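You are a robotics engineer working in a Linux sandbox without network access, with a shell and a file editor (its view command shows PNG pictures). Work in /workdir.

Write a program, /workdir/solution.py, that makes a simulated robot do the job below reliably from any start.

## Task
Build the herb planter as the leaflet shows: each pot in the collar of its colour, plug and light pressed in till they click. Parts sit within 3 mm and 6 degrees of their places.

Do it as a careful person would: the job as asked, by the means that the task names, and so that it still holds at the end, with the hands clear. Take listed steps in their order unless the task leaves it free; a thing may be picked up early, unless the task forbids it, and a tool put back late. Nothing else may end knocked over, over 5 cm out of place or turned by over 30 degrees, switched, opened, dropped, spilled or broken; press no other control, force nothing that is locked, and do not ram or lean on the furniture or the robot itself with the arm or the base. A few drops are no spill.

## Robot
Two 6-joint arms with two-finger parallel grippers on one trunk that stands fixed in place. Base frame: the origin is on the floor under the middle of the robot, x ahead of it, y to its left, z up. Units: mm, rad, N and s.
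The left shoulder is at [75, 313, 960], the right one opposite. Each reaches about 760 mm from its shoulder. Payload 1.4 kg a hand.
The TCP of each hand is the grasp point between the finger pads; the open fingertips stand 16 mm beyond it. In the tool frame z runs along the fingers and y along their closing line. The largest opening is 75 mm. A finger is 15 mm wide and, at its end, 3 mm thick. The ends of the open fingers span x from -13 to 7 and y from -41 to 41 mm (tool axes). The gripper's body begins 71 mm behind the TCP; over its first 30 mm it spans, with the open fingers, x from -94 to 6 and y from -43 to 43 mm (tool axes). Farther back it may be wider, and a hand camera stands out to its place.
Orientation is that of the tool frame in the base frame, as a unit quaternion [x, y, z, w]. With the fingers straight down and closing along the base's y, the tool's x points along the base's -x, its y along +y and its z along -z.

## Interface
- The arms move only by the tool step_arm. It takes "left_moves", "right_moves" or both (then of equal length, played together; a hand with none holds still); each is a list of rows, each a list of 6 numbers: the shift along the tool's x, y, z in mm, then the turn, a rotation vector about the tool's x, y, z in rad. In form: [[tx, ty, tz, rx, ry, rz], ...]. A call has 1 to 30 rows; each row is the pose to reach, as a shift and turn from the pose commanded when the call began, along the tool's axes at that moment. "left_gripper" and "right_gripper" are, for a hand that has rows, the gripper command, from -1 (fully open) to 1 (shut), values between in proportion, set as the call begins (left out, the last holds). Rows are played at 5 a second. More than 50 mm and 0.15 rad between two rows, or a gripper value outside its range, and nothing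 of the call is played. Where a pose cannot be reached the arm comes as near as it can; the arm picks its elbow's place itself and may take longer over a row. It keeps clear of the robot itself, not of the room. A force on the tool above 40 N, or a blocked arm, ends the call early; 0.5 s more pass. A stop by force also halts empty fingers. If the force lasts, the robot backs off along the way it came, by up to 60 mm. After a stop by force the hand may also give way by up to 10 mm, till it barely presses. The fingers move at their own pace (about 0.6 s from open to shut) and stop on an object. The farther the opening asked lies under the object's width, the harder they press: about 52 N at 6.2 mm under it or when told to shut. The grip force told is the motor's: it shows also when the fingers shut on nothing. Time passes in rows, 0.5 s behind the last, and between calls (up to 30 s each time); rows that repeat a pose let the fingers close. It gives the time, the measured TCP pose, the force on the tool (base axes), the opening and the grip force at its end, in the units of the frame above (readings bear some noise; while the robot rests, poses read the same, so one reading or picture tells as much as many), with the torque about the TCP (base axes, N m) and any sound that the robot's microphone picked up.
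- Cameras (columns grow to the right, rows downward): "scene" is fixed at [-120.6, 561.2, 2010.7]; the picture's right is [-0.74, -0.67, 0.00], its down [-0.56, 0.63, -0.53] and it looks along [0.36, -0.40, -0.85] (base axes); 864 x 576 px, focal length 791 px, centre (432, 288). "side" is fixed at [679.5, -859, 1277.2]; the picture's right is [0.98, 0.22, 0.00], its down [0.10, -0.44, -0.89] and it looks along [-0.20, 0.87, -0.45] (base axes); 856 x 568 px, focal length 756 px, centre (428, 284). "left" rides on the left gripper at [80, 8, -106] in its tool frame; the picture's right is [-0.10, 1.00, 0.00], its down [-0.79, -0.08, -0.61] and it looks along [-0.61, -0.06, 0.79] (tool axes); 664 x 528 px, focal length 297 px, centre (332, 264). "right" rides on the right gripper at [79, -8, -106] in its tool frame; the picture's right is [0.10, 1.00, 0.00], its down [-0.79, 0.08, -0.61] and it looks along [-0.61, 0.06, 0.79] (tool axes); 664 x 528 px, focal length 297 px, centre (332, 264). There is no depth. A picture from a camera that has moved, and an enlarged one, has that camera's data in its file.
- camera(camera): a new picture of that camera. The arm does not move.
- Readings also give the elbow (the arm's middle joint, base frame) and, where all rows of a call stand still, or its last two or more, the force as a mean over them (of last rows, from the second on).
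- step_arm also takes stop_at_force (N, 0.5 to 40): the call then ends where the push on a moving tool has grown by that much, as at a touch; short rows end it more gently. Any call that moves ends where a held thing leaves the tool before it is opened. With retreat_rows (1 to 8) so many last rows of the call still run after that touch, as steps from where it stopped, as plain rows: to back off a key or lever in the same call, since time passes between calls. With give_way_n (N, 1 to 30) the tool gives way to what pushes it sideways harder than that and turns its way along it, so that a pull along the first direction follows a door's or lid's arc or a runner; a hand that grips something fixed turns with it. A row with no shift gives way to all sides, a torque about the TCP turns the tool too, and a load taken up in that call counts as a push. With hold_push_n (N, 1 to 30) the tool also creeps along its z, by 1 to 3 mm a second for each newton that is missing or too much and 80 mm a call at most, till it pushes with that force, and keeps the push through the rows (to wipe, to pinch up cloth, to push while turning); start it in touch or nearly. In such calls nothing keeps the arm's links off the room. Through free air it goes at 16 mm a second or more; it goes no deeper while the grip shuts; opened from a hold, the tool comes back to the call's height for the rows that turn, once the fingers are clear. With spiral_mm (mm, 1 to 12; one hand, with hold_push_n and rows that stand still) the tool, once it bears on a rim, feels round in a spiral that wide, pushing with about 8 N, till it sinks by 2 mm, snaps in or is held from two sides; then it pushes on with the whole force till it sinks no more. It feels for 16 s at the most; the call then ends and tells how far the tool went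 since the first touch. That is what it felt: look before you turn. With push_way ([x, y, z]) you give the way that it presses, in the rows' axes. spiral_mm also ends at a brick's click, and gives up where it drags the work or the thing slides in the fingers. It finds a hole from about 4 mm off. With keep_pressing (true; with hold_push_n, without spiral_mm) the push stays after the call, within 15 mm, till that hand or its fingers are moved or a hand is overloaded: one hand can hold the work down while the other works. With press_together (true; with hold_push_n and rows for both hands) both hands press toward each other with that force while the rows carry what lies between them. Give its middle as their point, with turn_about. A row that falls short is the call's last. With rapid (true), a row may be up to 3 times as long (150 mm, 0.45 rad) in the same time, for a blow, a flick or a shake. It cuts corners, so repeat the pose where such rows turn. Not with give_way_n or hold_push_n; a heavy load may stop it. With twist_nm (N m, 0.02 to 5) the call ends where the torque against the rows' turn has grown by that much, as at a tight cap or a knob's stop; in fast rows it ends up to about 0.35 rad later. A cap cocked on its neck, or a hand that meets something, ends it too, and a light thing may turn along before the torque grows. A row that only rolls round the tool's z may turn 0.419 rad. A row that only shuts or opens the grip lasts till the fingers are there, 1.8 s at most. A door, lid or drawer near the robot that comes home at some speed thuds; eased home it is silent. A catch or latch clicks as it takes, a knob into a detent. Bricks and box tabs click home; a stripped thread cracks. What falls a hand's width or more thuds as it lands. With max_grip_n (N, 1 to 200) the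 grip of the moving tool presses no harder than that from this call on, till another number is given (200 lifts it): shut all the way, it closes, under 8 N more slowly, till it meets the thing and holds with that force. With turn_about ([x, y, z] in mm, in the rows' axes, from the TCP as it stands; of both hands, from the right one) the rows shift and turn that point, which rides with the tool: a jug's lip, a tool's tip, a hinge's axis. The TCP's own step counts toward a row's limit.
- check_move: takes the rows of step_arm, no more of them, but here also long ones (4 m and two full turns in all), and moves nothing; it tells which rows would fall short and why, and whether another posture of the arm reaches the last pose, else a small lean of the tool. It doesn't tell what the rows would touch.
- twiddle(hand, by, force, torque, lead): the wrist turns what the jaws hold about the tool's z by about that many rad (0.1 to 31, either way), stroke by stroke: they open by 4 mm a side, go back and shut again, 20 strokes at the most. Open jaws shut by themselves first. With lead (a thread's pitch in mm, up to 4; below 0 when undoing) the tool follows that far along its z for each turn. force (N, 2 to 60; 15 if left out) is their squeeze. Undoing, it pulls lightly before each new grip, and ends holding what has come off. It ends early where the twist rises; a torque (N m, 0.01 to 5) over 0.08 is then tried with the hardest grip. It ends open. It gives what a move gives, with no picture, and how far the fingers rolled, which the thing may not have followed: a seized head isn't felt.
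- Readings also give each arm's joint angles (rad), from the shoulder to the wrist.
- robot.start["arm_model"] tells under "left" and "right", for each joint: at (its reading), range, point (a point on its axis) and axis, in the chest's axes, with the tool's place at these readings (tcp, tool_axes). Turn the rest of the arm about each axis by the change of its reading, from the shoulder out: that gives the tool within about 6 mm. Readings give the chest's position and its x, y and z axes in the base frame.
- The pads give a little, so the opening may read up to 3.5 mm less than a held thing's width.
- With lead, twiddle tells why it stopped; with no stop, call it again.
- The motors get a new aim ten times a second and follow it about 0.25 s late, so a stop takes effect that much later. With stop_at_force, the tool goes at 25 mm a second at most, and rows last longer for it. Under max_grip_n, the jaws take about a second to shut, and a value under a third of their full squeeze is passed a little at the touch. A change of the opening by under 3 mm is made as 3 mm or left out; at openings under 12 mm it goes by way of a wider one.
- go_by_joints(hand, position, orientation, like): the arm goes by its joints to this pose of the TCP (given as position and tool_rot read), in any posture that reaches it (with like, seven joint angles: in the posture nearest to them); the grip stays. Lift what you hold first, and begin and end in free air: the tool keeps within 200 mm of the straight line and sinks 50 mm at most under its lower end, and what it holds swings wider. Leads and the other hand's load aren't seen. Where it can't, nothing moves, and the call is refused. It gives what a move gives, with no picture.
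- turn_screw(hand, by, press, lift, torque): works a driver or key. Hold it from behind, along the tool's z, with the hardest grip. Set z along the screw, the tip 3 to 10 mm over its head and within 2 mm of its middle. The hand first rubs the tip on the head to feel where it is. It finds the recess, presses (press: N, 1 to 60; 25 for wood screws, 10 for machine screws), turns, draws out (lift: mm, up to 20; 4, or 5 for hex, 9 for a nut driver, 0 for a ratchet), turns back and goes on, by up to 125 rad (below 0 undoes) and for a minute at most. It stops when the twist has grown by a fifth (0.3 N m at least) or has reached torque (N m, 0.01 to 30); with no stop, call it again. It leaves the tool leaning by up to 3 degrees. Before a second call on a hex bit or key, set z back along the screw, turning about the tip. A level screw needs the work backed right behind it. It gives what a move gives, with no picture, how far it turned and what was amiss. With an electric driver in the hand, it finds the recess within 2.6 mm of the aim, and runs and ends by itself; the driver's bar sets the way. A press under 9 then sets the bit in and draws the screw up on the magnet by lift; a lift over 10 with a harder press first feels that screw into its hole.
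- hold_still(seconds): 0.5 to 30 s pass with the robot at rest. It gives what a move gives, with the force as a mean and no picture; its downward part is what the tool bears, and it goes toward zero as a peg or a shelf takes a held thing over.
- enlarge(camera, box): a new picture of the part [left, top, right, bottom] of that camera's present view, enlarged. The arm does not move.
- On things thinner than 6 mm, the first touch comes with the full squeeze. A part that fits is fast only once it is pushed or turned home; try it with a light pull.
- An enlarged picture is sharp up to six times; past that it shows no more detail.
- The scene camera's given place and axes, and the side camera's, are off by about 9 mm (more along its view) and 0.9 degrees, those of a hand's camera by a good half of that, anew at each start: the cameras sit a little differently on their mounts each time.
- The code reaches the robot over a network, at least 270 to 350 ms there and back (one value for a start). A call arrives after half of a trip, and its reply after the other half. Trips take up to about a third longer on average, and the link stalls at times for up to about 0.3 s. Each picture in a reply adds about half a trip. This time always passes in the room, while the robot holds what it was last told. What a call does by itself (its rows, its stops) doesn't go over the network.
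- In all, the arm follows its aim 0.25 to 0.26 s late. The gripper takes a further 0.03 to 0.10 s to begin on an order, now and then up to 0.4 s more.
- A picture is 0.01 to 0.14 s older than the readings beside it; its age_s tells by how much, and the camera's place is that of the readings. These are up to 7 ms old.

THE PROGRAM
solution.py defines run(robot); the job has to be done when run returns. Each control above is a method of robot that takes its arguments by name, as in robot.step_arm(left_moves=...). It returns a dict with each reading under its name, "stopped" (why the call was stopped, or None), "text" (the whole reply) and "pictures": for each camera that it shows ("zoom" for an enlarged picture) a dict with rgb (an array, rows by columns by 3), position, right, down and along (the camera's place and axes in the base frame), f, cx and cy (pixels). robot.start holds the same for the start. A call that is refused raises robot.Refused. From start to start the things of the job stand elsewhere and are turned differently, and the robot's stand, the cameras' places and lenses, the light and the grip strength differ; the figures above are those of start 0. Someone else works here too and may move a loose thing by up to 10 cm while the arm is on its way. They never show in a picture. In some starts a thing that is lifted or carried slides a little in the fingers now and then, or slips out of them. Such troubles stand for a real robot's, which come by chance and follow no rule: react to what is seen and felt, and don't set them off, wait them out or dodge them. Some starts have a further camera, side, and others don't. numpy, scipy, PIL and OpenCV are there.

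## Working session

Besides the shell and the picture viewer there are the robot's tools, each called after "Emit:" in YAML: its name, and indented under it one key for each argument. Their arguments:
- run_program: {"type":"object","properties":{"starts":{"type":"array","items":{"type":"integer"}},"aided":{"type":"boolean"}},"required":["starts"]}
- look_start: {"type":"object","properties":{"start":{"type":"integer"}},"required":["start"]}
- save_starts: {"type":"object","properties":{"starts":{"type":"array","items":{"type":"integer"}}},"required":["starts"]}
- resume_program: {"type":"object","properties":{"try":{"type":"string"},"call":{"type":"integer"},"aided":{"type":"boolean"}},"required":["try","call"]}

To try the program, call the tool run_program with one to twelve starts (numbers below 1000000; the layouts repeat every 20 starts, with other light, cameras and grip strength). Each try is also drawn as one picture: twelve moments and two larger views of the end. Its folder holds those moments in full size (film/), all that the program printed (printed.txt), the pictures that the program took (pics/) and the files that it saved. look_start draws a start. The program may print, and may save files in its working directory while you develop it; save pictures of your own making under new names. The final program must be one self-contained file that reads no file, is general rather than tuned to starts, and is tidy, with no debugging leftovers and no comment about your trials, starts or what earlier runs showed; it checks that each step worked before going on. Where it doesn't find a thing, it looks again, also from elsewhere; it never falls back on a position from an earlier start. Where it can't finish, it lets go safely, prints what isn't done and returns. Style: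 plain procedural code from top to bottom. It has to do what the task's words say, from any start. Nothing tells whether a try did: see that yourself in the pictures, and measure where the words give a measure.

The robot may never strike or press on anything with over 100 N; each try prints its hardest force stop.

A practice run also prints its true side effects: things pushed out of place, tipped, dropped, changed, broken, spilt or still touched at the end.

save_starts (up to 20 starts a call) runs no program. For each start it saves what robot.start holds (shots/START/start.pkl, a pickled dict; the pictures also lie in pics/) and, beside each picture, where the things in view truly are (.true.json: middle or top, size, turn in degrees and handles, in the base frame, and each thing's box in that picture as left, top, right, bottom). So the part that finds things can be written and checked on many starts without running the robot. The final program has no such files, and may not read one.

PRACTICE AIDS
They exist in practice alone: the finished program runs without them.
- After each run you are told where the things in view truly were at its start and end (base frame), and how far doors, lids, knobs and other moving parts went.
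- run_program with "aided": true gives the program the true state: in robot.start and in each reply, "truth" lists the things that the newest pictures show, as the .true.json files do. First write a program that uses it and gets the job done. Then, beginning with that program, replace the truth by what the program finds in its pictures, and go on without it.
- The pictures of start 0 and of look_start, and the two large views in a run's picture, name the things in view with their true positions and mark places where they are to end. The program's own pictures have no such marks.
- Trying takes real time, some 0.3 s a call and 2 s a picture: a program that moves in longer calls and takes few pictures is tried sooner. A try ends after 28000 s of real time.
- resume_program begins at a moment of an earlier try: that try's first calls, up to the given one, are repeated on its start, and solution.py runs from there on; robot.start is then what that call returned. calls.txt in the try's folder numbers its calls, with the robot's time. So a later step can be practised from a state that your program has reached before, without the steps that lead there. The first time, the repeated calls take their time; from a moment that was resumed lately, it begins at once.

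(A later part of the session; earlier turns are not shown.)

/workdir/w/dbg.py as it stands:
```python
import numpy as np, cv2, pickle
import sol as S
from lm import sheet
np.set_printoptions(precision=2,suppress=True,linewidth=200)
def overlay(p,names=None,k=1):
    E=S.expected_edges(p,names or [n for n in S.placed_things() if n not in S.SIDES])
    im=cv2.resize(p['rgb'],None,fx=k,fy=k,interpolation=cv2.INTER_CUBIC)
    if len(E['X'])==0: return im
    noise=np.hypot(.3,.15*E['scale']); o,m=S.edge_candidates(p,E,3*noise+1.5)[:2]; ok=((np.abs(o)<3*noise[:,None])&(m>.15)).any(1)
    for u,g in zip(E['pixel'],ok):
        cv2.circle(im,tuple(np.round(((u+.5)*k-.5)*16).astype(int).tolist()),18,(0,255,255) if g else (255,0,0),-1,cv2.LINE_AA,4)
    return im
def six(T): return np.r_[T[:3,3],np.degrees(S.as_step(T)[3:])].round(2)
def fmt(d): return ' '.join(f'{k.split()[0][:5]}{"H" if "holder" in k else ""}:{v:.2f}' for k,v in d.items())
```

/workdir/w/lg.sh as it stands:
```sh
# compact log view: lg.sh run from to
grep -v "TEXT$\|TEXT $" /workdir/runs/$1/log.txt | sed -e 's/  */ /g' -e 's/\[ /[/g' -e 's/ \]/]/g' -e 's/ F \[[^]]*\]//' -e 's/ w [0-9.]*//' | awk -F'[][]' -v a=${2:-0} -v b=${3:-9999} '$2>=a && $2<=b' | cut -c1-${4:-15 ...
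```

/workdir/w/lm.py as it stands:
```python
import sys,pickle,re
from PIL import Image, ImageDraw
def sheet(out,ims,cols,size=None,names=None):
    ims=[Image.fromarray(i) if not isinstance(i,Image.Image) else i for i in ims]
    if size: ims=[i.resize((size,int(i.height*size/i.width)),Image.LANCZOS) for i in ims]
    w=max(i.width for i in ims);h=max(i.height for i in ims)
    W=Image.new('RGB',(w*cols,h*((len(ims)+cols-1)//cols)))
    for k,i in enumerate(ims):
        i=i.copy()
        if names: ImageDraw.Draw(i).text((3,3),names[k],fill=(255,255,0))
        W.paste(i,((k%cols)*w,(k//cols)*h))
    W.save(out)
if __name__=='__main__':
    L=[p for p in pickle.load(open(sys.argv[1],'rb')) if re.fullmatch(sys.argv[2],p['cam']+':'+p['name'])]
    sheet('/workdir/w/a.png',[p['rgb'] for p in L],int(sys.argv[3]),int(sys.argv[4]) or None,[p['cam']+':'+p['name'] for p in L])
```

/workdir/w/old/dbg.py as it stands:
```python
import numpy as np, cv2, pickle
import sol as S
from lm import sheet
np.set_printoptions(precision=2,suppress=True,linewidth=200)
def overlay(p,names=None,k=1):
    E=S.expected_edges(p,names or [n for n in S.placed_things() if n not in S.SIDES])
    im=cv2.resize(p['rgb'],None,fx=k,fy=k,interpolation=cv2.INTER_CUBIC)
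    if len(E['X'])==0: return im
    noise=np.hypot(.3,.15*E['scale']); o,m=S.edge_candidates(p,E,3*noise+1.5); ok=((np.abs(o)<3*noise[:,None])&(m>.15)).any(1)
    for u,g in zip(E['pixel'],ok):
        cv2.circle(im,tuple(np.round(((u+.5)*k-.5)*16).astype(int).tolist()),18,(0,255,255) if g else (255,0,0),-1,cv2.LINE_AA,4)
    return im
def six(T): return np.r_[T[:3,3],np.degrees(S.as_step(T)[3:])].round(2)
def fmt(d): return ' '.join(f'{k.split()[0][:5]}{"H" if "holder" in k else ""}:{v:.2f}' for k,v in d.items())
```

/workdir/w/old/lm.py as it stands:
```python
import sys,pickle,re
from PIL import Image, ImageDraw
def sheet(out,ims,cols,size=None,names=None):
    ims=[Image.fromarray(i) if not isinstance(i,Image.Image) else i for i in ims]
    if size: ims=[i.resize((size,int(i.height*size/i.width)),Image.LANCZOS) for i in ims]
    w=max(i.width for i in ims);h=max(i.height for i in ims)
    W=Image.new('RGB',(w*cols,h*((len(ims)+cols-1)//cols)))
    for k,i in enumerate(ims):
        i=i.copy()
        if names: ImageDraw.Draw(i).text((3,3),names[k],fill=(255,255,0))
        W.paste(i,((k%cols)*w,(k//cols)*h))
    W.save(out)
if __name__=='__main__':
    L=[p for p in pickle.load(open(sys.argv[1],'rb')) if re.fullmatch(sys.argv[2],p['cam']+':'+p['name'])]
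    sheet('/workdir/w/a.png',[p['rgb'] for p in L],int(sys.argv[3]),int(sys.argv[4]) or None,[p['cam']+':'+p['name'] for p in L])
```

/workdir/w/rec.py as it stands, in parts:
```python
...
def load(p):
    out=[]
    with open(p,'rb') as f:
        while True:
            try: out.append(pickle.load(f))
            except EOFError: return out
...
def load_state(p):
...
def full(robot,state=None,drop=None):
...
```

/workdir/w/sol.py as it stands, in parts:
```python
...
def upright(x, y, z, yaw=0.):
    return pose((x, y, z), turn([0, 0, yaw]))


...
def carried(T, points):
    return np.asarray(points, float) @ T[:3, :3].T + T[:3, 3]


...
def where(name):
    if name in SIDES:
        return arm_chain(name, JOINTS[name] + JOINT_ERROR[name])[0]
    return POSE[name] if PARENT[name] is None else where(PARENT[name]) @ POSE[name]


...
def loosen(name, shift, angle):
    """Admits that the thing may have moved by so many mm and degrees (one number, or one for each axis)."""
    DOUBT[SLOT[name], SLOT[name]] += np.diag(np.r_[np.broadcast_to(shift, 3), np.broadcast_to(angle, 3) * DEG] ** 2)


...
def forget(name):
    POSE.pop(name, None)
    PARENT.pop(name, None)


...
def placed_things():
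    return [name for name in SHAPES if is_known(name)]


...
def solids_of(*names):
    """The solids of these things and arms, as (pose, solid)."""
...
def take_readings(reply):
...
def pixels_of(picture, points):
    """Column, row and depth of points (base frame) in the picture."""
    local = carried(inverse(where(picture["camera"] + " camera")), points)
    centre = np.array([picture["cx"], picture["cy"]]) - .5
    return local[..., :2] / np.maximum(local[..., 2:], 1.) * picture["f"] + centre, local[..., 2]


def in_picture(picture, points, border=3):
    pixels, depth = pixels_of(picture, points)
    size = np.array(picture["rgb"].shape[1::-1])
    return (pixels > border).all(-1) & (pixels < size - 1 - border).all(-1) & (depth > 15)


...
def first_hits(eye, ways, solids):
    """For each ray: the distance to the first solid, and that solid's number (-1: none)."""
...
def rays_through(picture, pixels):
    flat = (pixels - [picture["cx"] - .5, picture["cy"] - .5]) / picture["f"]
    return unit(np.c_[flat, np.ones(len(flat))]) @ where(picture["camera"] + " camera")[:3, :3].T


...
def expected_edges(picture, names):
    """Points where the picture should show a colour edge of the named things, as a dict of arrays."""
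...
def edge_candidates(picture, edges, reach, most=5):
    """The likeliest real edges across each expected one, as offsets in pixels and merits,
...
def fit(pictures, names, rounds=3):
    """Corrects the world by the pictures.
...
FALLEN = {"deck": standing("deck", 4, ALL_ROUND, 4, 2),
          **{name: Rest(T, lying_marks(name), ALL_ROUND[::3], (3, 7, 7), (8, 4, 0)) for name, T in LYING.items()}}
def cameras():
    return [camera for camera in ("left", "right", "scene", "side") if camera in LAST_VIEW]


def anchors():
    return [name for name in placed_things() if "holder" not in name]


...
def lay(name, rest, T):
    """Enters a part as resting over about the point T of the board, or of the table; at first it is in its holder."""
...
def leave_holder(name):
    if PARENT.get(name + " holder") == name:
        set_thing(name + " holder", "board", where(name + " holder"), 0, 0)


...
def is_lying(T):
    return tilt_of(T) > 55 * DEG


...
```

```bash
cd /workdir; for s in 70 71 72 73 74 75; do echo == $s; grep -h "PLAN\|PRINT\|FIND\|DROP" runs/039_start$s/log.txt | sed -e 's/  */ /g' -e 's/head /h/g' -e 's/lean /l/g' -e 's/ t [0-9]*$//' | cut -c1-110 | uniq -f1 | head -24; done
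```

```text
== 70
[5] FIND trough True [587.6 -69.2 760.8 -0.1 -0.1 -90.2]
[5] FIND deck True [556.7 176.8 773.8 0. -0.5 0.2]
[5] FIND light True [ 641.8 -357.5 764.3 2. -2. -89.9]
[5] FIND gauge False 
[5] FIND plug True [ 511.7 -319. 761.3 -0. -0. -90. ]
[5] FIND parsley pot True [516.2 281.9 761.2 0. -0.1 -90. ]
[5] FIND chive pot True [ 436.3 -314.2 761.1 0.2 -0.1 -90. ]
[5] FIND thyme pot True [430.7 282.1 760.8 0. -0.2 -90. ]
[5] FIND basil pot True [ 436.2 -399. 760.6 0.4 -0.2 -90. ]
[16] FIND gauge True [589. 278.8 764.1 1. -0.2 -89.9]
[16] PLAN deck left at -67 | h23 l45 | h-67 l45 to trough
[87] PLAN parsley pot left at -3 | h-22 l55 | h-38 l55 to deck
[149] PLAN chive pot right at -0 | h0 l30 | h44 l30 to deck
[174] DROP chive pot [ 458. -292. 785.] [0.12 0.64 0.76]
[174] PRINT Trouble: dev drop chi
[183] FIND chive pot True [ 470.9 -288.2 776.9 -33.9 73.2 42.8]
[183] PLAN chive pot right at -8 | h-13 l25 top 50 | h-90 l11 top -90 to board
[238] PLAN chive pot right at -7 | h90 l29 top -89 | h59 l50 to deck
[297] PLAN thyme pot left at 4 | h38 l40 | h-38 l40 to deck
[358] PLAN basil pot right at 3 | h22 l45 | h51 l45 to deck
[426] PLAN gauge left at -0 | h0 l35 | h-38 l35 to board
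[456] DROP gauge [533. 248. 785.] [0.01 0.68 0.73]
[456] PRINT Trouble: dev drop gau
[465] FIND gauge True [534.2 251.6 765.2 -62.9 65. 71.2]
== 71
[5] FIND trough True [585.7 -46.9 757.5 0.1 0.2 -89.4]
[5] FIND deck True [551.9 198. 770. 0.1 -0.7 -0.4]
[5] FIND light True [ 642.5 -340. 761.6 2.5 -1.8 -89.5]
[5] FIND gauge False 
[5] FIND plug True [ 510. -301. 758. -0. -0. -89.6]
[5] FIND parsley pot False 
[5] FIND chive pot True [ 434.4 -295.9 758.6 -0.2 0.2 -89.6]
[5] FIND thyme pot True [425.7 303.5 758.8 -0.2 -0.1 -89.6]
[5] FIND basil pot True [ 435.3 -382. 759.4 -0.1 -0.1 -89.6]
[16] FIND gauge True [593. 285.5 763.5 0.5 -0.3 -90. ]
[16] FIND parsley pot True [517.7 285.3 761.4 0.1 -0.2 -90. ]
[16] PLAN deck left at -67 | h22 l50 | h-67 l50 to trough
[113] PLAN parsley pot left at -2 | h-15 l60 | h-38 l60 to deck
[140] DROP parsley pot [512. 273. 784.] [0.41 0.57 0.71]
[140] PRINT Trouble: dev drop par
[149] FIND parsley pot True [513.8 262.2 775.8 -23.8 75.4 28. ]
[149] PLAN parsley pot left at -8 | h46 l33 top 34 | h-90 l31 top -90 to board
[202] PLAN parsley pot right at -7 | h81 l34 top -89 | h14 l46 to deck
[262] PLAN chive pot right at -0 | h-0 l35 | h52 l35 to deck
[320] PLAN thyme pot left at -4 | h-37 l45 | h-37 l45 to deck
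[345] DROP thyme pot [470. 270. 784.] [-0.29 -0.58 0.76]
[345] PRINT Trouble: dev drop thy
[354] FIND thyme pot True [528.5 281.8 776.4 44.5 69.5 -51.2]
[354] PLAN thyme pot left at -9 | h-5 l20 top -63 | h-36 l19 top -90 to board
== 72
[5] FIND trough True [581.4 -76.6 766.6 -0.2 -0.1 -89.8]
[5] FIND deck True [549.4 169.3 778.5 -0. -0. 0.4]
[5] FIND light True [ 638.4 -365.8 768.5 1.5 -1.9 -89.6]
[5] FIND gauge True [582.4 275.6 768.5 -0.2 0.9 -89.6]
[5] FIND plug True [ 507.4 -327.9 766.5 -0. -0. -89.6]
[5] FIND parsley pot True [508.5 274.2 766.5 -0. -0. -89.6]
[5] FIND chive pot True [ 432.4 -323.8 766.7 -0.1 0.1 -89.6]
[5] FIND thyme pot True [423.4 273.5 766.5 -0.1 -0.2 -89.6]
[5] FIND basil pot True [ 432.7 -409.3 766.5 -0.2 -0. -89.6]
[16] PLAN deck left at -67 | h22 l45 | h-68 l45 to trough
[91] PLAN parsley pot left at -2 | h-15 l55 | h-37 l55 to deck
[152] PLAN chive pot right at -0 | h-0 l30 | h45 l30 to deck
[179] DROP chive pot [ 456. -287. 785.] [0.04 0.68 0.74]
[179] PRINT Trouble: dev drop chi
[188] FIND plug False 
[188] FIND chive pot False 
[195] FIND plug False 
[195] FIND chive pot False 
[202] FIND plug False 
[202] FIND chive pot False 
[209] FIND plug False 
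[209] FIND chive pot True [ 495. -302.7 777.2 -31.8 74.2 37.6]
[209] PRINT Trouble: not found: plug
[216] FIND plug True [ 505.1 -328.7 760.2 0. 0.1 -90. ]
== 73
[5] FIND trough True [589.7 -79.8 763.8 -0.2 -0.2 -90.3]
[5] FIND deck True [559.2 166. 777.7 -0. -0.8 0.1]
[5] FIND light True [ 644.9 -371.2 767.7 2.1 -2.4 -90.1]
[5] FIND gauge True [592.6 272.5 767.1 0.1 1.3 -90. ]
[5] FIND plug True [ 513.6 -330.5 765.2 -0.1 -0. -90. ]
[5] FIND parsley pot True [518.9 271.4 764.7 0.2 -0.2 -90. ]
[5] FIND chive pot True [ 437.9 -325.3 764.9 0.1 -0.1 -90. ]
[5] FIND thyme pot True [432.9 272. 764.1 0.2 -0.2 -90. ]
[5] FIND basil pot True [ 437.3 -410.5 764.3 -0.1 -0.1 -90. ]
[16] PLAN deck left at -67 | h22 l46 | h-68 l45 to trough
[83] PLAN parsley pot left at -3 | h-22 l55 | h-37 l55 to deck
[111] DROP parsley pot [516. 245. 786.] [-0.18 -0.64 0.74]
[111] PRINT Trouble: dev drop par
[120] FIND parsley pot False 
[127] FIND parsley pot True [542.3 244.2 777.5 46.7 67.6 -53.6]
[127] PLAN parsley pot left at -9 | h-26 l15 top -67 | h-56 l13 top -90 to board
[148] PRINT Trouble: the left arm fell short: out of reach
[182] PLAN parsley pot left at -9 | h-25 l15 top -67 | h-56 l13 top -90 to board
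[239] PLAN parsley pot right at -7 | h80 l34 top -90 | h15 l45 to deck
[297] PLAN chive pot right at -0 | h-0 l30 | h44 l30 to deck
[321] DROP chive pot [ 455. -298. 786.] [-0.27 0.67 0.69]
[321] PRINT Trouble: dev drop chi
[330] FIND chive pot False 
[344] FIND chive pot True [575. -71.8 790.6 -0.1 0.5 -90. ]
== 74
[5] FIND trough True [578.6 -69.4 778.2 -0.2 -0.2 -89.9]
[5] FIND deck True [546.2 177.5 791.5 -0. -0.5 0.5]
[5] FIND light True [ 635.1 -359. 781.6 1.7 -2.2 -89.8]
[5] FIND gauge True [578.8 285. 781.1 0.1 1.9 -89.7]
[5] FIND plug True [ 503.9 -320.4 779.2 -0. -0. -89.7]
[5] FIND parsley pot True [505.5 282.5 779.3 0. 0. -89.7]
[5] FIND chive pot True [ 428.6 -315.9 779.5 0.2 -0.1 -89.7]
[5] FIND thyme pot True [419.8 282.1 779.2 -0.2 0. -89.7]
[5] FIND basil pot True [ 428.9 -401.4 779.4 0.1 -0.2 -89.7]
[16] PLAN deck left at -66 | h30 l45 | h-60 l45 to trough
[80] PLAN parsley pot left at 3 | h23 l60 | h-37 l60 to deck
[106] DROP parsley pot [520. 256. 786.] [ 0.29 -0.57 0.77]
[106] PRINT Trouble: dev drop par
[115] FIND parsley pot False 
[122] FIND parsley pot True [527.3 264.1 777.8 17.8 77.4 -26.3]
[122] PRINT Trouble: neither hand can take the parsley pot
[152] PRINT Not done: parsley pot, chive pot, thyme pot, basil pot, gauge, plug, light
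== 75
[5] FIND trough True [571.1 -76.2 763.9 -0.2 -0.1 -90.4]
[5] FIND deck True [540.7 170.9 777.7 -0.1 -0.5 0. ]
[5] FIND light True [ 625.4 -366.6 767.3 1.8 -2.1 -90.2]
[5] FIND gauge False 
[5] FIND plug True [ 494.4 -326.4 765.1 -0. -0. -90.2]
[5] FIND parsley pot True [500.7 276.2 765.3 0. 0. -90.2]
[5] FIND chive pot True [ 419.1 -321.4 765.4 0.3 -0.1 -90.2]
[5] FIND thyme pot True [414.9 276.5 765.3 -0.2 0. -90.2]
[5] FIND basil pot True [ 418.7 -406.9 765.2 0.1 -0.2 -90.2]
[16] FIND gauge True [588.9 277.7 761.2 0. 0.3 -90.2]
[16] PLAN deck left at -67 | h22 l45 | h-68 l45 to trough
[90] PLAN parsley pot left at -0 | h-0 l55 | h-38 l55 to deck
[111] PRINT Trouble: the left arm fell short: stopped in row 7 (left hand): the held thing left the tool; the 
[120] FIND parsley pot False 
[134] FIND thyme pot True [423.8 277.1 759.8 -0.1 -0. -90. ]
[141] FIND parsley pot False 
[141] PRINT Trouble: not found: parsley pot
[148] FIND parsley pot False 
[169] PRINT Trouble: not found: parsley pot
[176] FIND parsley pot False 
[197] PRINT Trouble: not found: parsley pot
[204] FIND parsley pot False 
[225] PRINT Trouble: not found: parsley pot
[232] FIND parsley pot False 
```

```bash
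cd /workdir; sh w/lg.sh 039_start75 100 112 140; echo; sh w/lg.sh 039_start73 142 150 140;  sh w/lg.sh 039_start73 344 369 120 | grep -v "travel\|glide"; echo; sh w/lg.sh 039_start71 465 477 130; sh w/lg.sh 039_start72 270 278 130; cd w; python - <<'EOF'
from lm import *
import glob
fs=[sorted(glob.glob(f'/workdir/runs/039_start{s}/ov/{n}*'))[k] for s,n,k in (('75','120_0sc',0),('74','122_0le',0),('73','330_0ri',0),('73','344_0sc',0),('72','188_0ri',0),('75','120_0le',0))]
sheet('/workdir/w/a.png',[Image.open(f) for f in fs],3,520,[f[14:] for f in fs])
EOF
```

```text
[101] fit lesc dec:0/0/0 par:91/148/20 at [513.6 276.3 759.8 0. -0.1 -90.1] dL [0.8 -0.1 0.1]
[102] glide l miss [-0.7 0.6 0.2] 
[103] settle l miss [-0. 0.4 -0.1] 
[104] fit le dec:0/0/0 par:0/0/0 at [513.6 276.3 759.8 0. -0.1 -90.1] dL [-0. -1.1 -0.2]
[105] settle l miss [-0.4 -0.8 -0.4] 
[106] grip l (0, 7) 50.5 6.8
[107] glide l miss [-3.5 0.8 -4.8] inhand [0.5 -8.4 60.1 -94.2 94.3 49.] 
[108] settle l miss [-2.7 0.7 -4.1] inhand [0.5 -8.4 60.1 -94.2 94.3 49.] 
[110] fit lesc dec:0/0/0 par:92/102/0 inhand [0.1 -8.2 60.2 -94.1 94.1 48.9] dL [-0.1 1.2 -0.]
[111] TEXT stopped in row 7 (left hand): the held thing left the tool; the commanded pose is now the measured one
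[111] PRINT Trouble: the left arm fell short: stopped in row 7 (left hand): the held thing left the tool; the commanded pose is now the meas
[111] STATE 111
[112] grip l (0, 7) 0.0 25.6

[142] settle l miss [-0.3 -0.6 0.] 
[143] grip l (0, 7) 50.4 6.2
[144] glide l miss [-1.5 0.2 -2.7] inhand [-9. -1.3 52.6 -6. 89.8 6.] 
[145] settle l miss [-0.5 0.3 -2.7] inhand [-9. -1.3 52.6 -6. 89.8 6.] 
[147] fit lesc dec:0/0/0 par:176/230/6 inhand [-8.7 -1.1 54.2 -6.6 90.1 5.4] dL [-0.7 0. -0.6]
[148] TEXT left hand out of reach, approached as far as the arm can: row 23 (row 23: the arm would meet the other arm; short by 20.0 mm and 
[148] PRINT Trouble: the left arm fell short: out of reach
[148] STATE 148
[149] grip l (0, 7) 50.4 6.2
[150] travel r miss [3. -0.4 0.1] 
[344] fit sc tro:78/78/0 
[344] fit sc tro:93/93/0 
[344] fit le tro:0/0/0 dL [0. 0. 0.]
[344] fit ri tro:0/0/0 dR [1.5 2.8 0.9]
[344] fit si tro:55/90/0 
[344] fit scsclerisi chi:66/120/17 dL [0. 0. -0.] dR [0. -0. -0.]
[344] fit scsclerisi chi:0/0/0 dL [0. 0. 0.] dR [0. 0. 0.]
[344] fit scsclerisi chi:2/67/0 dL [0. 0. 0.] dR [0. 0. 0.]
[344] fit scsclerisi chi:4/69/0 dL [0. 0. 0.] dR [0. 0. 0.]
[344] fit scsclerisi chi:3/53/0 dL [0. 0. 0.] dR [0. 0. 0.]
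[344] fit scsclerisi chi:6/58/0 dL [0. 0. 0.] dR [0. 0. 0.]
[344] fit scsclerisi chi:3/57/0 dL [0. 0. 0.] dR [0. 0. 0.]
[344] fit scsclerisi chi:5/58/0 dL [0. 0. 0.] dR [0. 0. 0.]
[344] fit scsclerisi chi:5/55/0 dL [0. 0. 0.] dR [0. 0. 0.]
[344] fit scsclerisi chi:2/57/0 dL [0. 0. 0.] dR [0. 0. 0.]
[344] FIND chive pot True [575. -71.8 790.6 -0.1 0.5 -90.]
[344] STOCK done: ['deck', 'parsl']
[344] PLAN chive pot left at -6 | head -53 lean 45 | head -37 lean 45 to deck t 947
[345] grip l (68.9,) 68.6 0.1
[349] fit lesc dec:359/382/0 chi:57/86/23 off [-4.3 -1.7 -12. -0.4 0.5 -15.] dL [2.8 1.1 0.5]
[354] settle l miss [-0.6 0.1 -2.5] 
[356] fit lesc dec:426/456/0 chi:62/93/25 off [-4.1 -1.3 -13.2 -0.2 0.3 -15.] dL [0.4 -1.4 0.8]
[361] settle l miss [1.5 -0.5 3.] 
[362] fit le dec:188/195/0 chi:67/134/32 off [-3.6 -1. -13.6 -0.1 0.3 -15.] dL [-0. 0.7 -0.]
[366] settle l miss [1. -2.2 3.1] 
[367] grip l (0, 7) 51.2 5.4
[368] TEXT stopped in row 15 (left hand): the held thing left the tool; the commanded pose is now the measured one
[368] PRINT Trouble: the left arm fell short: stopped in row 15 (left hand): the held thing left the tool; the commanded
[368] STATE 368
[369] grip l (0, 7) 0.0 25.2

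[466] fit sc tro:34/59/18 
[466] fit sc tro:31/51/14 
[466] fit le tro:88/111/1 dL [-1.4 -1.4 -0.6]
[466] fit ri tro:64/83/0 dR [-1.3 1.5 0.6]
[466] fit si tro:58/58/0 
[466] STOCK done: ['deck', 'parsl', 'chive', 'thyme']
[466] PLAN basil pot right at 3 | head 22 lean 45 | head 45 lean 45 to deck t 1423
[467] grip r (68.9,) 69.4 0.0
[468] travel r miss [5.4 -4.5 8.9] 
[470] fit risc dec:56/66/0 bas:216/237/6 at [436.5 -395.1 759.7 -0. -0.5 -90.] dR [0.2 0.5 -0.2]
[471] glide r miss [3.2 -1.1 4.6] 
[474] settle r miss [0.3 -0.4 0.4] 
[476] fit risc dec:11/15/0 bas:3/175/89 at [436.7 -395.1 759.6 -0. -0.5 -90.] dR [1.3 0.2 -0.2]
[476] PRINT Trouble: the basil pot is not where it was
[476] STATE 476
[477] travel l miss [3.2 0.9 2.8] 
[273] fit sc tro:59/59/0 
[273] fit sc tro:84/84/0 
[273] fit le tro:129/148/0 dL [0.9 2.8 -1.]
[273] fit ri tro:95/114/1 dR [2.4 0.5 -1.1]
[273] fit si tro:96/119/2 
[273] STOCK done: ['deck', 'parsl']
[273] PLAN chive pot right at -7 | head 91 lean 14 top -88 | head -0 lean 65 to deck t 837
[274] grip r (68.9,) 68.9 0.0
[275] travel r miss [-0.9 -2.6 6.] 
[277] fit risc dec:49/62/0 chi:0/296/0 at [443.8 -196.5 777.1 70. 41.8 -48.3] dR [-0.4 1. -0.1]
[277] PRINT Trouble: the chive pot is not where it was
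[277] STATE 277
[278] travel l miss [1.6 2.9 2.5] 
```

View /workdir/w/a.png

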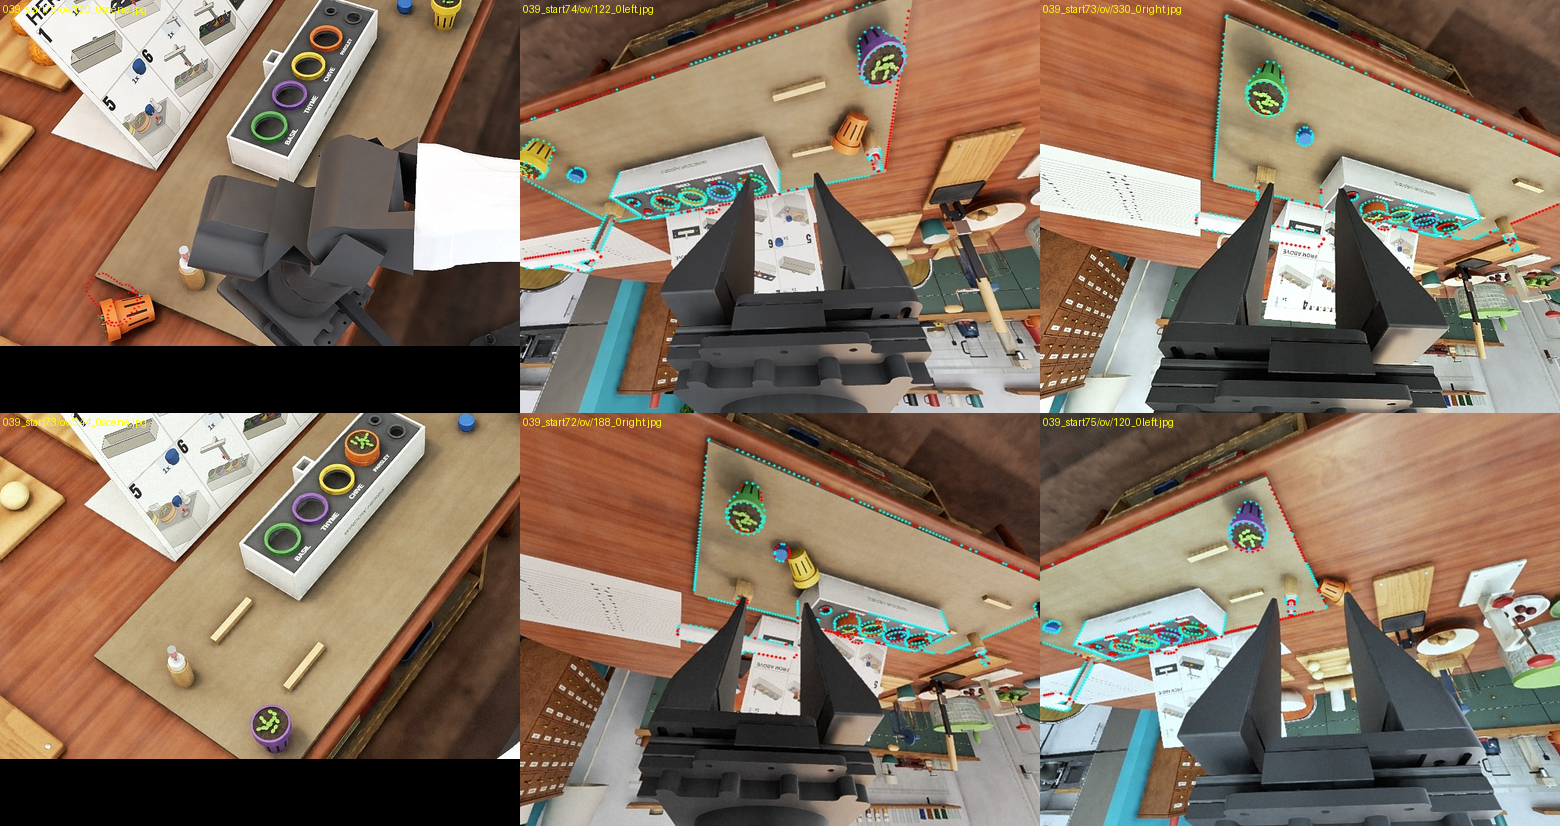

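```bash
cd /workdir/w; python - <<'EOF'
import rec,numpy as np
np.set_printoptions(precision=2,suppress=True,linewidth=200)
L=rec.load('/workdir/runs/039_start75/rec.pkl')
print(np.array(L[111][1]['left_moves'])[[0,2,4,6,8,-1]],len(L[111][1]['left_moves'])); print([ (i,L[i][2].get('clock')) for i in (106,107,108,111)], L[108][2]['left_position'],L[111][2]['left_position'],L[111][2]['left_contact_force'])
EOF
python f1.py 039_start75 111 "parsley pot"; python f1.py 039_start74 106 "parsley pot";  python f1.py 039_start72 179 "chive pot"; python f1.py 039_start73 111 "parsley pot"
```

```text
[[  1.99   0.18   0.05  -0.     0.01   0.  ]
 [-22.44   0.82 -17.16  -0.     0.01   0.  ]
 [-21.3   -3.97 -12.2   -0.03   0.03   0.04]
 [-19.44 -14.3   -4.61  -0.1    0.09   0.13]
 [-18.51 -25.64  -0.17  -0.17   0.14   0.23]
 [  1.94 -59.99  14.76  -0.36   0.24   0.51]] 18
[(106, 250.2), (107, 253.8), (108, 257.2), (111, 261.9)] [502.2, 282.2, 839.6] [510.5, 269.7, 866.5] [-1.0, -0.1, 0.5]
[643.8 212.  759.8] -> [643.8 212.  759.7] [  0.  -0. 100.] [ 22 203  12] 0.08
[622.8 176.  759.7] -> [622.8 176.  759.7] [  0.  -0. 100.] [ 13 204  83] 0.04
[670.8 185.  759.7] -> [670.8 185.  759.7] [  0.  -0. 100.] [ 14 183  16] 0.06
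[709.9 349.9 765.1] -> [709.9 349.9 765.1] [-98.  10.  19.] [ 46 188  13] 0.17
[685.9 370.9 765.1] -> [685.9 370.9 765.2] [-58. -79.  19.] [ 31 181  11] 0.13
[670.9 376.9 765.2] -> [670.9 376.9 765.2] [-20. -96.  19.] [ 35 167   2] 0.16
[685.9 379.9 765.2] -> [685.9 379.9 765.2] [-40. -90.  19.] [ 19 185   1] 0.10
[667.9 382.9 765.2] -> [667.9 383.  765.2] [ -0. -98.  19.] [ 48 180   3] 0.23
[703.9 331.9 765.1] -> [703.9 331.9 765.1] [-93.  30.  19.] [ 33 177  11] 0.16
False 2.4446725845336914
[ 392.2 -214.5  761.5] -> [ 392.2 -214.5  761.5] [  0.  -0. 100.] [  8 182   8] 0.04
[ 395.8 -442.5  761.3] -> [ 395.7 -442.5  761.3] [  0.  -0. 100.] [  6 169  17] 0.02
[ 377.6 -370.6  750.4] -> [ 377.6 -370.6  750.4] [  0.  -0. 100.] [  5 193   2] 0.00
[577.1 259.9 778.1] -> [577.2 259.9 778.1] [-85. -49.  19.] [ 29 170  16] 0.16
[562.1 265.8 778.1] -> [562.1 265.8 778.1] [-57. -80.  19.] [ 37 163  23] 0.20
[517.2 241.7 778.1] -> [517.2 241.7 778.1] [98. 10. 19.] [ 28 154  33] 0.13
[580.2 256.9 778.1] -> [580.2 256.9 778.1] [-93. -31.  19.] [ 28 168  10] 0.14
[556.1 268.8 778.1] -> [556.1 268.8 778.1] [-40. -90.  19.] [ 18 146  19] 0.09
[526.2 253.8 778.1] -> [528.2 264.3 777.4] [ 85. -48.  20.] [ 78 145  19] 0.29
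False 2.469428300857544
[ 478.3 -252.7  760.6] -> [ 478.3 -252.7  760.6] [  0.  -0. 100.] [ 13 244  14] 0.01
[ 481.3 -210.7  760.6] -> [ 481.3 -210.7  760.6] [  0.  -0. 100.] [ 28 305  30] 0.07
[ 466.3 -171.7  760.7] -> [ 466.3 -171.7  760.7] [  0.  -0. 100.] [ 13 311  14] 0.02
[ 511.3 -255.7  776.8] -> [ 511.3 -255.7  776.8] [  0. -98.  19.] [ 44 192  16] 0.07
[ 514.3 -252.7  776.8] -> [ 514.3 -252.7  776.8] [-20. -96.  19.] [ 28 177  17] 0.10
[ 505.3 -255.7  776.8] -> [ 505.3 -255.7  776.8] [ 20. -96.  19.] [ 36 196  18] 0.07
[ 520.4 -312.7  776.7] -> [ 520.4 -312.7  776.7] [-40.  90.  20.] [ 31 236   3] 0.10
[ 499.3 -261.7  776.8] -> [ 499.3 -261.7  776.8] [ 40. -90.  19.] [ 24 160  12] 0.13
[ 523.3 -255.7  776.8] -> [ 523.3 -255.7  776.8] [-40. -90.  19.] [ 47 159  10] 0.19
False 2.6606831550598145
[505.7 323.3 751.1] -> [505.7 323.3 751.1] [  0.  -0. 100.] [  3 133  14] 0.01
[481.6 230.3 762.1] -> [481.6 230.3 762.1] [  0.  -0. 100.] [  8 147  11] 0.05
[460.7 323.3 751.1] -> [460.7 323.3 751.1] [  0.  -0. 100.] [ 6 97 10] 0.06
[ 478.1 -528.7  766.9] -> [ 478.1 -528.7  766.9] [-20.  96.  19.] [ 3 90  9] 0.00
[538.6 191.3 778.2] -> [538.6 191.3 778.2] [ 0. 98. 19.] [ 21 150  11] 0.08
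[ 475.1 -519.7  767. ] -> [ 475.1 -519.7  767. ] [-40.  90.  20.] [ 2 81  2] 0.02
[535.6 236.3 778.2] -> [542.5 244.4 776.8] [ 39. -90.  21.] [ 78 130  11] 0.37
[547.6 194.3 778.2] -> [547.6 194.3 778.2] [-20.  96.  19.] [ 26 151   8] 0.14
[520.6 227.3 778.2] -> [530.6 243.6 778.6] [ 55. -80.  22.] [ 47 135  23] 0.22
False 2.35715389251709Traceback (most recent call last):
  File "/workdir/w/f1.py", line 20, in <module>
    px=S.pixels_of(p,S.where(name)[:3,3])[0].astype(int)
                     ~~~~~~~^^^^^^
  File "/workdir/w/sol.py", line 343, in where
    return POSE[name] if PARENT[name] is None else where(PARENT[name]) @ POSE[name]
                         ~~~~~~^^^^^^
KeyError: 'parsley pot'
Traceback (most recent call last):
  File "/workdir/w/f1.py", line 20, in <module>
    px=S.pixels_of(p,S.where(name)[:3,3])[0].astype(int)
                     ~~~~~~~^^^^^^
  File "/workdir/w/sol.py", line 343, in where
    return POSE[name] if PARENT[name] is None else where(PARENT[name]) @ POSE[name]
                         ~~~~~~^^^^^^
KeyError: 'parsley pot'
Traceback (most recent call last):
  File "/workdir/w/f1.py", line 20, in <module>
    px=S.pixels_of(p,S.where(name)[:3,3])[0].astype(int)
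                     ~~~~~~~^^^^^^
  File "/workdir/w/sol.py", line 343, in where
    return POSE[name] if PARENT[name] is None else where(PARENT[name]) @ POSE[name]
                         ~~~~~~^^^^^^
KeyError: 'chive pot'
Traceback (most recent call last):
  File "/workdir/w/f1.py", line 20, in <module>
    px=S.pixels_of(p,S.where(name)[:3,3])[0].astype(int)
                     ~~~~~~~^^^^^^
  File "/workdir/w/sol.py", line 343, in where
    return POSE[name] if PARENT[name] is None else where(PARENT[name]) @ POSE[name]
                         ~~~~~~^^^^^^
KeyError: 'parsley pot'
```

```bash
cd /workdir/w; cat > f2.py <<'EOF'
import sys,rec,sol as S,numpy as np,time,cv2
from dbg import six,overlay
np.set_printoptions(precision=1,suppress=True,linewidth=200)
def setup(run,n,name,skip=0):
    L=rec.load(f'/workdir/runs/{run}/rec.pkl'); rec.load_state(f'/workdir/runs/{run}/state{n}.pkl'); P=[]
    for m,k,r in L[n+1:]:
        if m=='step_arm':
            if P and not skip: break
            if P: skip-=1; P=[]
            S.take_readings(r)
        else: P.append(dict(r['pictures']['zoom' if m=='enlarge' else k['camera']],camera=k['camera']))
    S.leave_holder(name); S.forget(name); P=P[:len(S.cameras())+1]
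    for p in P: S.fit([p],S.anchors(),4)
    return P
def crops(P,name,size=300):
    ims=[]; c=S.carried(S.where(name),(0,0,30 if name!='plug' else 10))
    for p in P:
        if not S.in_picture(p,c): continue
        px,d=S.pixels_of(p,c); z=size/(110*p['f']/d)
        im=cv2.warpAffine(p['rgb'],np.array([[z,0,size/2-z*px[0]],[0,z,size/2-z*px[1]]]),(size,size),flags=cv2.INTER_CUBIC)
        e=S.expected_edges(p,[name])
        if len(e['X']):
            noise=np.hypot(.3,.15*e['scale']); o,m,w=S.edge_candidates(p,e,3*noise+1.5); ok=((abs(o)<3*noise[:,None])&(m>.15)).any(1)
            for q,k in zip(e['pixel'],ok): cv2.circle(im,tuple(int(v) for v in (q-px)*z+size/2),2,(0,255,255) if k else (255,0,0),-1)
        cv2.putText(im,p['camera'],(3,14),0,.5,(255,255,0)); ims.append(im)
    return np.hstack((ims+[np.zeros((size,size,3),np.uint8)]*5)[:5])
CASES=[('039_start74',106,'parsley pot',527.3,264.1,-30),('039_start73',111,'parsley pot',542.3,244.2,-66),('039_start72',179,'chive pot',495,-302.7,48),('039_start75',111,'parsley pot',660,368,-150)]
if __name__=='__main__':
  rows=[]
  for run,n,name,x,y,h in CASES:
    P=setup(run,n,name)
    S.lay(name,S.FALLEN[name],S.upright(x,y,S.where('board')[2,3],h*S.DEG))
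    if '75' in run: S.loosen(name,(0,8,8),(15,0,0))
    m=S.fit(P,[name])[name]; print(run,m.tolist(),S.where(name)[:3,3],S.where(name)[:3,2]*100); rows.append(crops(P,name))
  cv2.imwrite('a.png',np.vstack(rows)[...,::-1])
EOF
python f2.py
```

```text
039_start74 [[16, 60], [60, 97], [5, 19]] [528.3 264.4 777.4] [ 85.2 -48.5  19.4]
039_start73 [[25, 56], [59, 74], [5, 6]] [542.6 244.5 776.8] [ 38.6 -89.7  21.6]
039_start72 [[63, 77], [96, 91], [5, 2]] [ 495.4 -302.4  777.2] [68.8 70.1 18.8]
039_start75 [[19, 11], [87, 85], [11, 6]] [660.  368.  764.6] [-85.  -49.   19.4]
```

View /workdir/w/a.png

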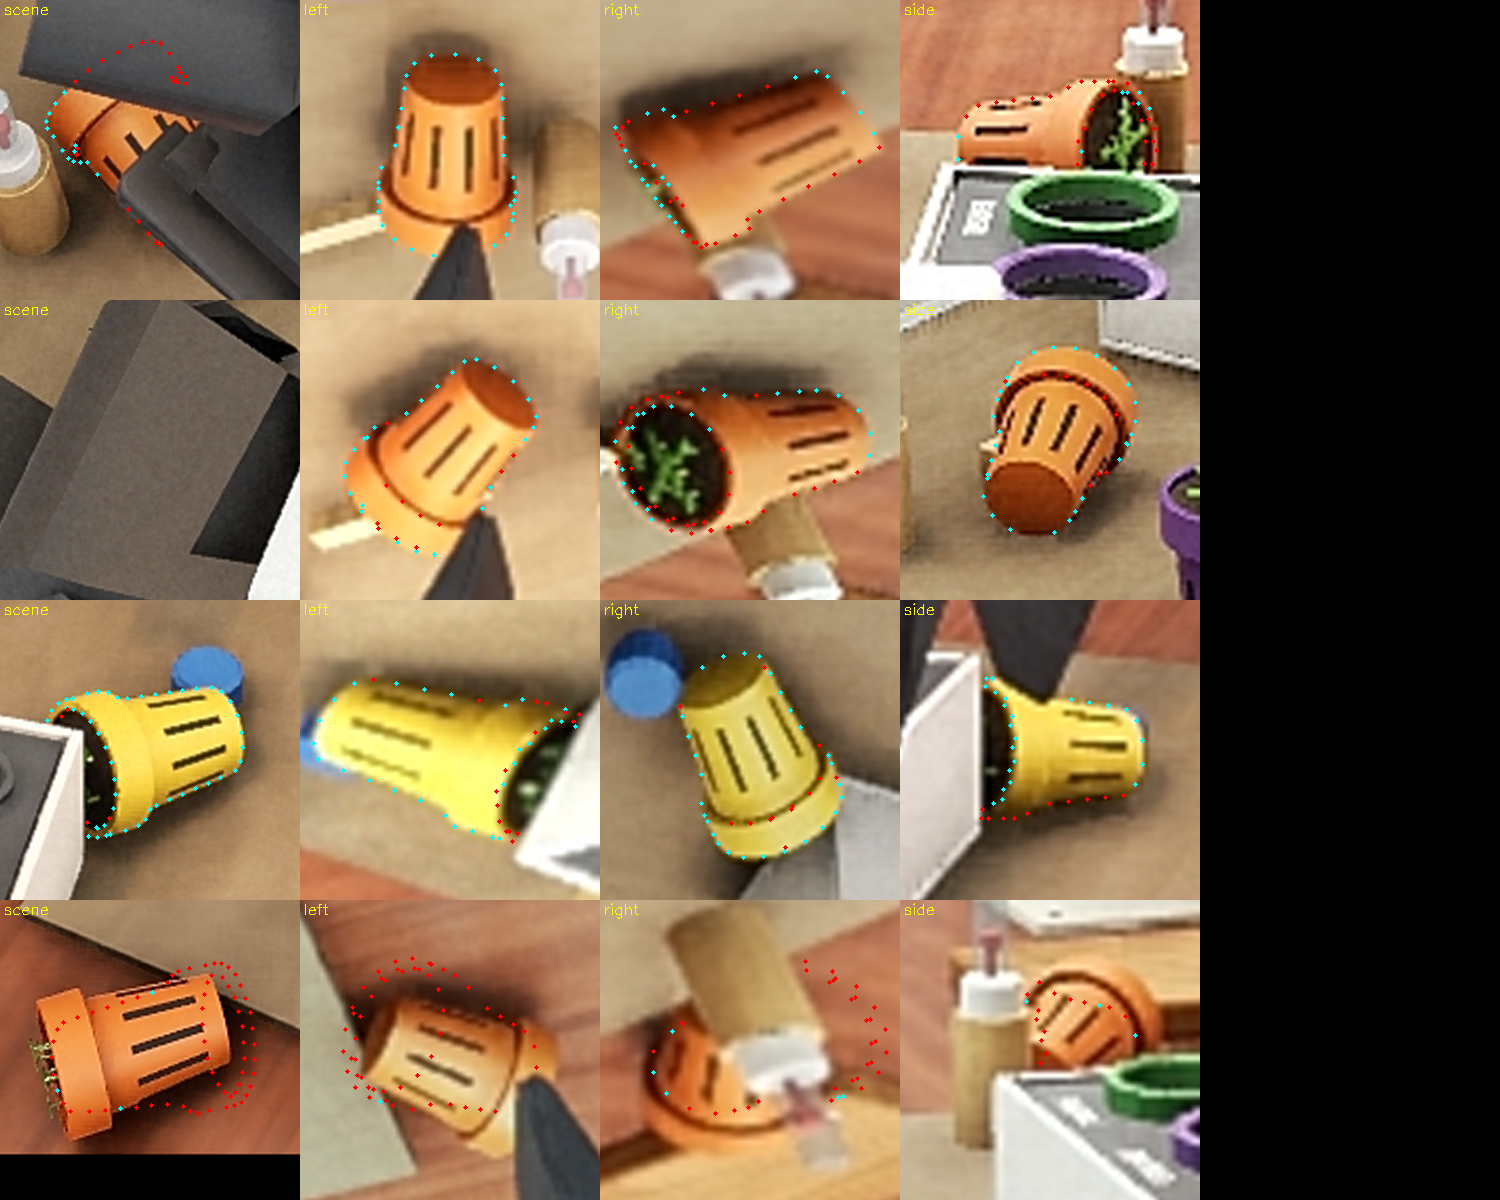

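```bash
cd /workdir/w; cat > c2.py <<'EOF'
import sys,pickle,numpy as np,rec,sol as S,glob,collections
D=collections.defaultdict(list); rng=np.random.default_rng(0)
for run in sorted(glob.glob('/workdir/runs/039_*')+glob.glob('/workdir/runs/033_*')):
    L=rec.load(run+'/rec.pkl')
    for f in glob.glob(run+'/state[0-9]*.pkl'):
        n=int(f.split('state')[-1][:-4])
        if n==0: continue
        rec.load_state(f); P=[]
        if any(p in S.SIDES for k,p in S.PARENT.items() if k in S.SPECS):
            continue
        for m,k,r in L[n+1:]:
            if m=='step_arm':
                if P: break
                S.take_readings(r)
            else: P.append(dict(r['pictures']['zoom' if m=='enlarge' else k['camera']],camera=k['camera']))
        P=P[:len(S.cameras())+1]
        for p in P:
            M=S.fit([p],S.anchors(),3); own,sol=zip(*[(nm,s) for nm in [*S.SIDES,*S.placed_things()] for s in S.solids_of(nm)])
            h,w=p['rgb'].shape[:2]; px=np.mgrid[2:w:3,2:h:3].T; eye=S.where(p['camera']+' camera')[:3,3]
            t,hit=S.first_hits(eye,S.rays_through(p,px.reshape(-1,2)),sol); col=np.array([s['colour'] for _,s in sol]+['unknown'])[hit].reshape(px.shape[:2]); ow=np.array([*own,'none'])[hit].reshape(px.shape[:2])
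            import cv2
            for nm in [*S.POTS,'plug']:
                if nm not in M or M[nm][0].sum()<.5*M[nm][1].sum()+5: continue
                c=S.SHAPES[nm][0]['colour']; m=cv2.erode(np.uint8((col==c)&(ow==nm)),np.ones((3,3)))>0
                v=p['rgb'][px[m][:,1],px[m][:,0]]
                if len(v): D[c].append(v[rng.integers(len(v),size=min(len(v),40)*(6 if S.is_lying(S.where(nm)) else 1))])
            m=cv2.erode(np.uint8(col=='board'),np.ones((5,5)))>0; v=p['rgb'][px[m][:,1],px[m][:,0]]
            if len(v): D['board'].append(v[rng.integers(len(v),size=40)])
            pts=S.carried(S.where('board'),np.c_[rng.uniform(410,500,30)*rng.choice([-1,1],30),rng.uniform(-160,160,30),np.full(30,-11)]); pts=pts[S.in_picture(p,pts)]
            q=S.pixels_of(p,pts)[0].astype(int); q=q[col[q[:,1]//3-1,q[:,0]//3-1]=='unknown']; D['table'].append(p['rgb'][q[:,1],q[:,0]])
pickle.dump({k:np.vstack(v) for k,v in D.items()},open('cols2.pkl','wb'))
EOF
time python c2.py; python - <<'EOF'
import pickle,numpy as np,sol as S
np.set_printoptions(precision=2,suppress=True,linewidth=200)
D=pickle.load(open('cols2.pkl','rb'))
for c,v in D.items():
    l=np.log(v+12.); L=l.mean(1); a=l[:,0]-l[:,1]; b=l[:,2]-l[:,1]; print(c,len(v),S.COLOURS.get(c))
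    o=[]
    for lo in np.arange(3.6,5.6,.25):
        m=(L>lo)&(L<lo+.25)
        if m.sum()>30: o.append(f'{lo+.12:.1f}({m.mean()*100:.0f}%) {np.median(a[m]):.2f},{np.median(b[m]):.2f}±{np.subtract(*np.percentile(np.hypot(a,b)[m],[84,16]))/2:.2f}')
    print('   ',' | '.join(o))
EOF
```

```text
board 33000 (4.9, 0.4, 0.16, -0.25, 0.06, 0.045)
    4.0(0%) -0.02,0.03±0.17 | 4.2(1%) 0.11,-0.06±0.17 | 4.5(2%) 0.15,-0.23±0.12 | 4.7(13%) 0.18,-0.27±0.06 | 5.0(43%) 0.16,-0.26±0.04 | 5.2(41%) 0.12,-0.22±0.04 | 5.5(0%) 0.11,-0.22±0.03
table 11541 None
    4.2(1%) 0.54,-0.35±0.05 | 4.5(10%) 0.57,-0.37±0.07 | 4.7(48%) 0.51,-0.35±0.07 | 5.0(37%) 0.43,-0.32±0.06 | 5.2(4%) 0.29,-0.28±0.11 | 5.5(0%) 0.03,-0.07±0.11
yellow 16040 (4.9, 0.45, 0.15, -1.0, 0.22, 0.08)
    3.7(2%) 0.31,-1.63±0.18 | 4.0(4%) 0.34,-1.53±0.32 | 4.2(6%) 0.31,-1.32±0.17 | 4.5(11%) 0.24,-1.25±0.15 | 4.7(27%) 0.19,-1.18±0.09 | 5.0(33%) 0.13,-1.07±0.10 | 5.2(13%) 0.09,-0.78±0.14 | 5.5(2%) 0.01,-0.57±0.10
green 12559 (4.7, 0.55, -0.46, -0.6, 0.2, 0.08)
    3.7(5%) -0.55,-0.79±0.17 | 4.0(7%) -0.56,-0.77±0.12 | 4.2(14%) -0.58,-0.73±0.11 | 4.5(31%) -0.58,-0.70±0.07 | 4.7(33%) -0.57,-0.67±0.05 | 5.0(3%) -0.48,-0.57±0.11 | 5.2(0%) -0.35,-0.42±0.04
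blue 14432 (4.8, 0.45, -0.52, 0.39, 0.15, 0.08)
    3.7(2%) -0.63,0.55±0.14 | 4.0(5%) -0.66,0.57±0.11 | 4.2(7%) -0.61,0.55±0.09 | 4.5(14%) -0.57,0.51±0.06 | 4.7(18%) -0.55,0.45±0.07 | 5.0(43%) -0.49,0.34±0.06 | 5.2(11%) -0.44,0.29±0.05
orange 11099 (4.45, 0.5, 0.71, -0.8, 0.2, 0.09)
    3.7(2%) 0.92,-1.18±0.25 | 4.0(10%) 0.85,-0.97±0.15 | 4.2(20%) 0.79,-0.92±0.10 | 4.5(28%) 0.71,-0.85±0.10 | 4.7(22%) 0.61,-0.78±0.09 | 5.0(9%) 0.40,-0.67±0.08 | 5.2(7%) 0.30,-0.52±0.11
purple 10888 (4.6, 0.6, 0.35, 0.47, 0.15, 0.07)
    3.7(3%) 0.42,0.53±0.14 | 4.0(7%) 0.45,0.52±0.11 | 4.2(19%) 0.42,0.56±0.10 | 4.5(28%) 0.38,0.58±0.07 | 4.7(33%) 0.37,0.59±0.06 | 5.0(4%) 0.35,0.54±0.09 | 5.2(3%) 0.28,0.40±0.07
real	5m26.497s
user	10m15.719s
sys	0m5.083s
```

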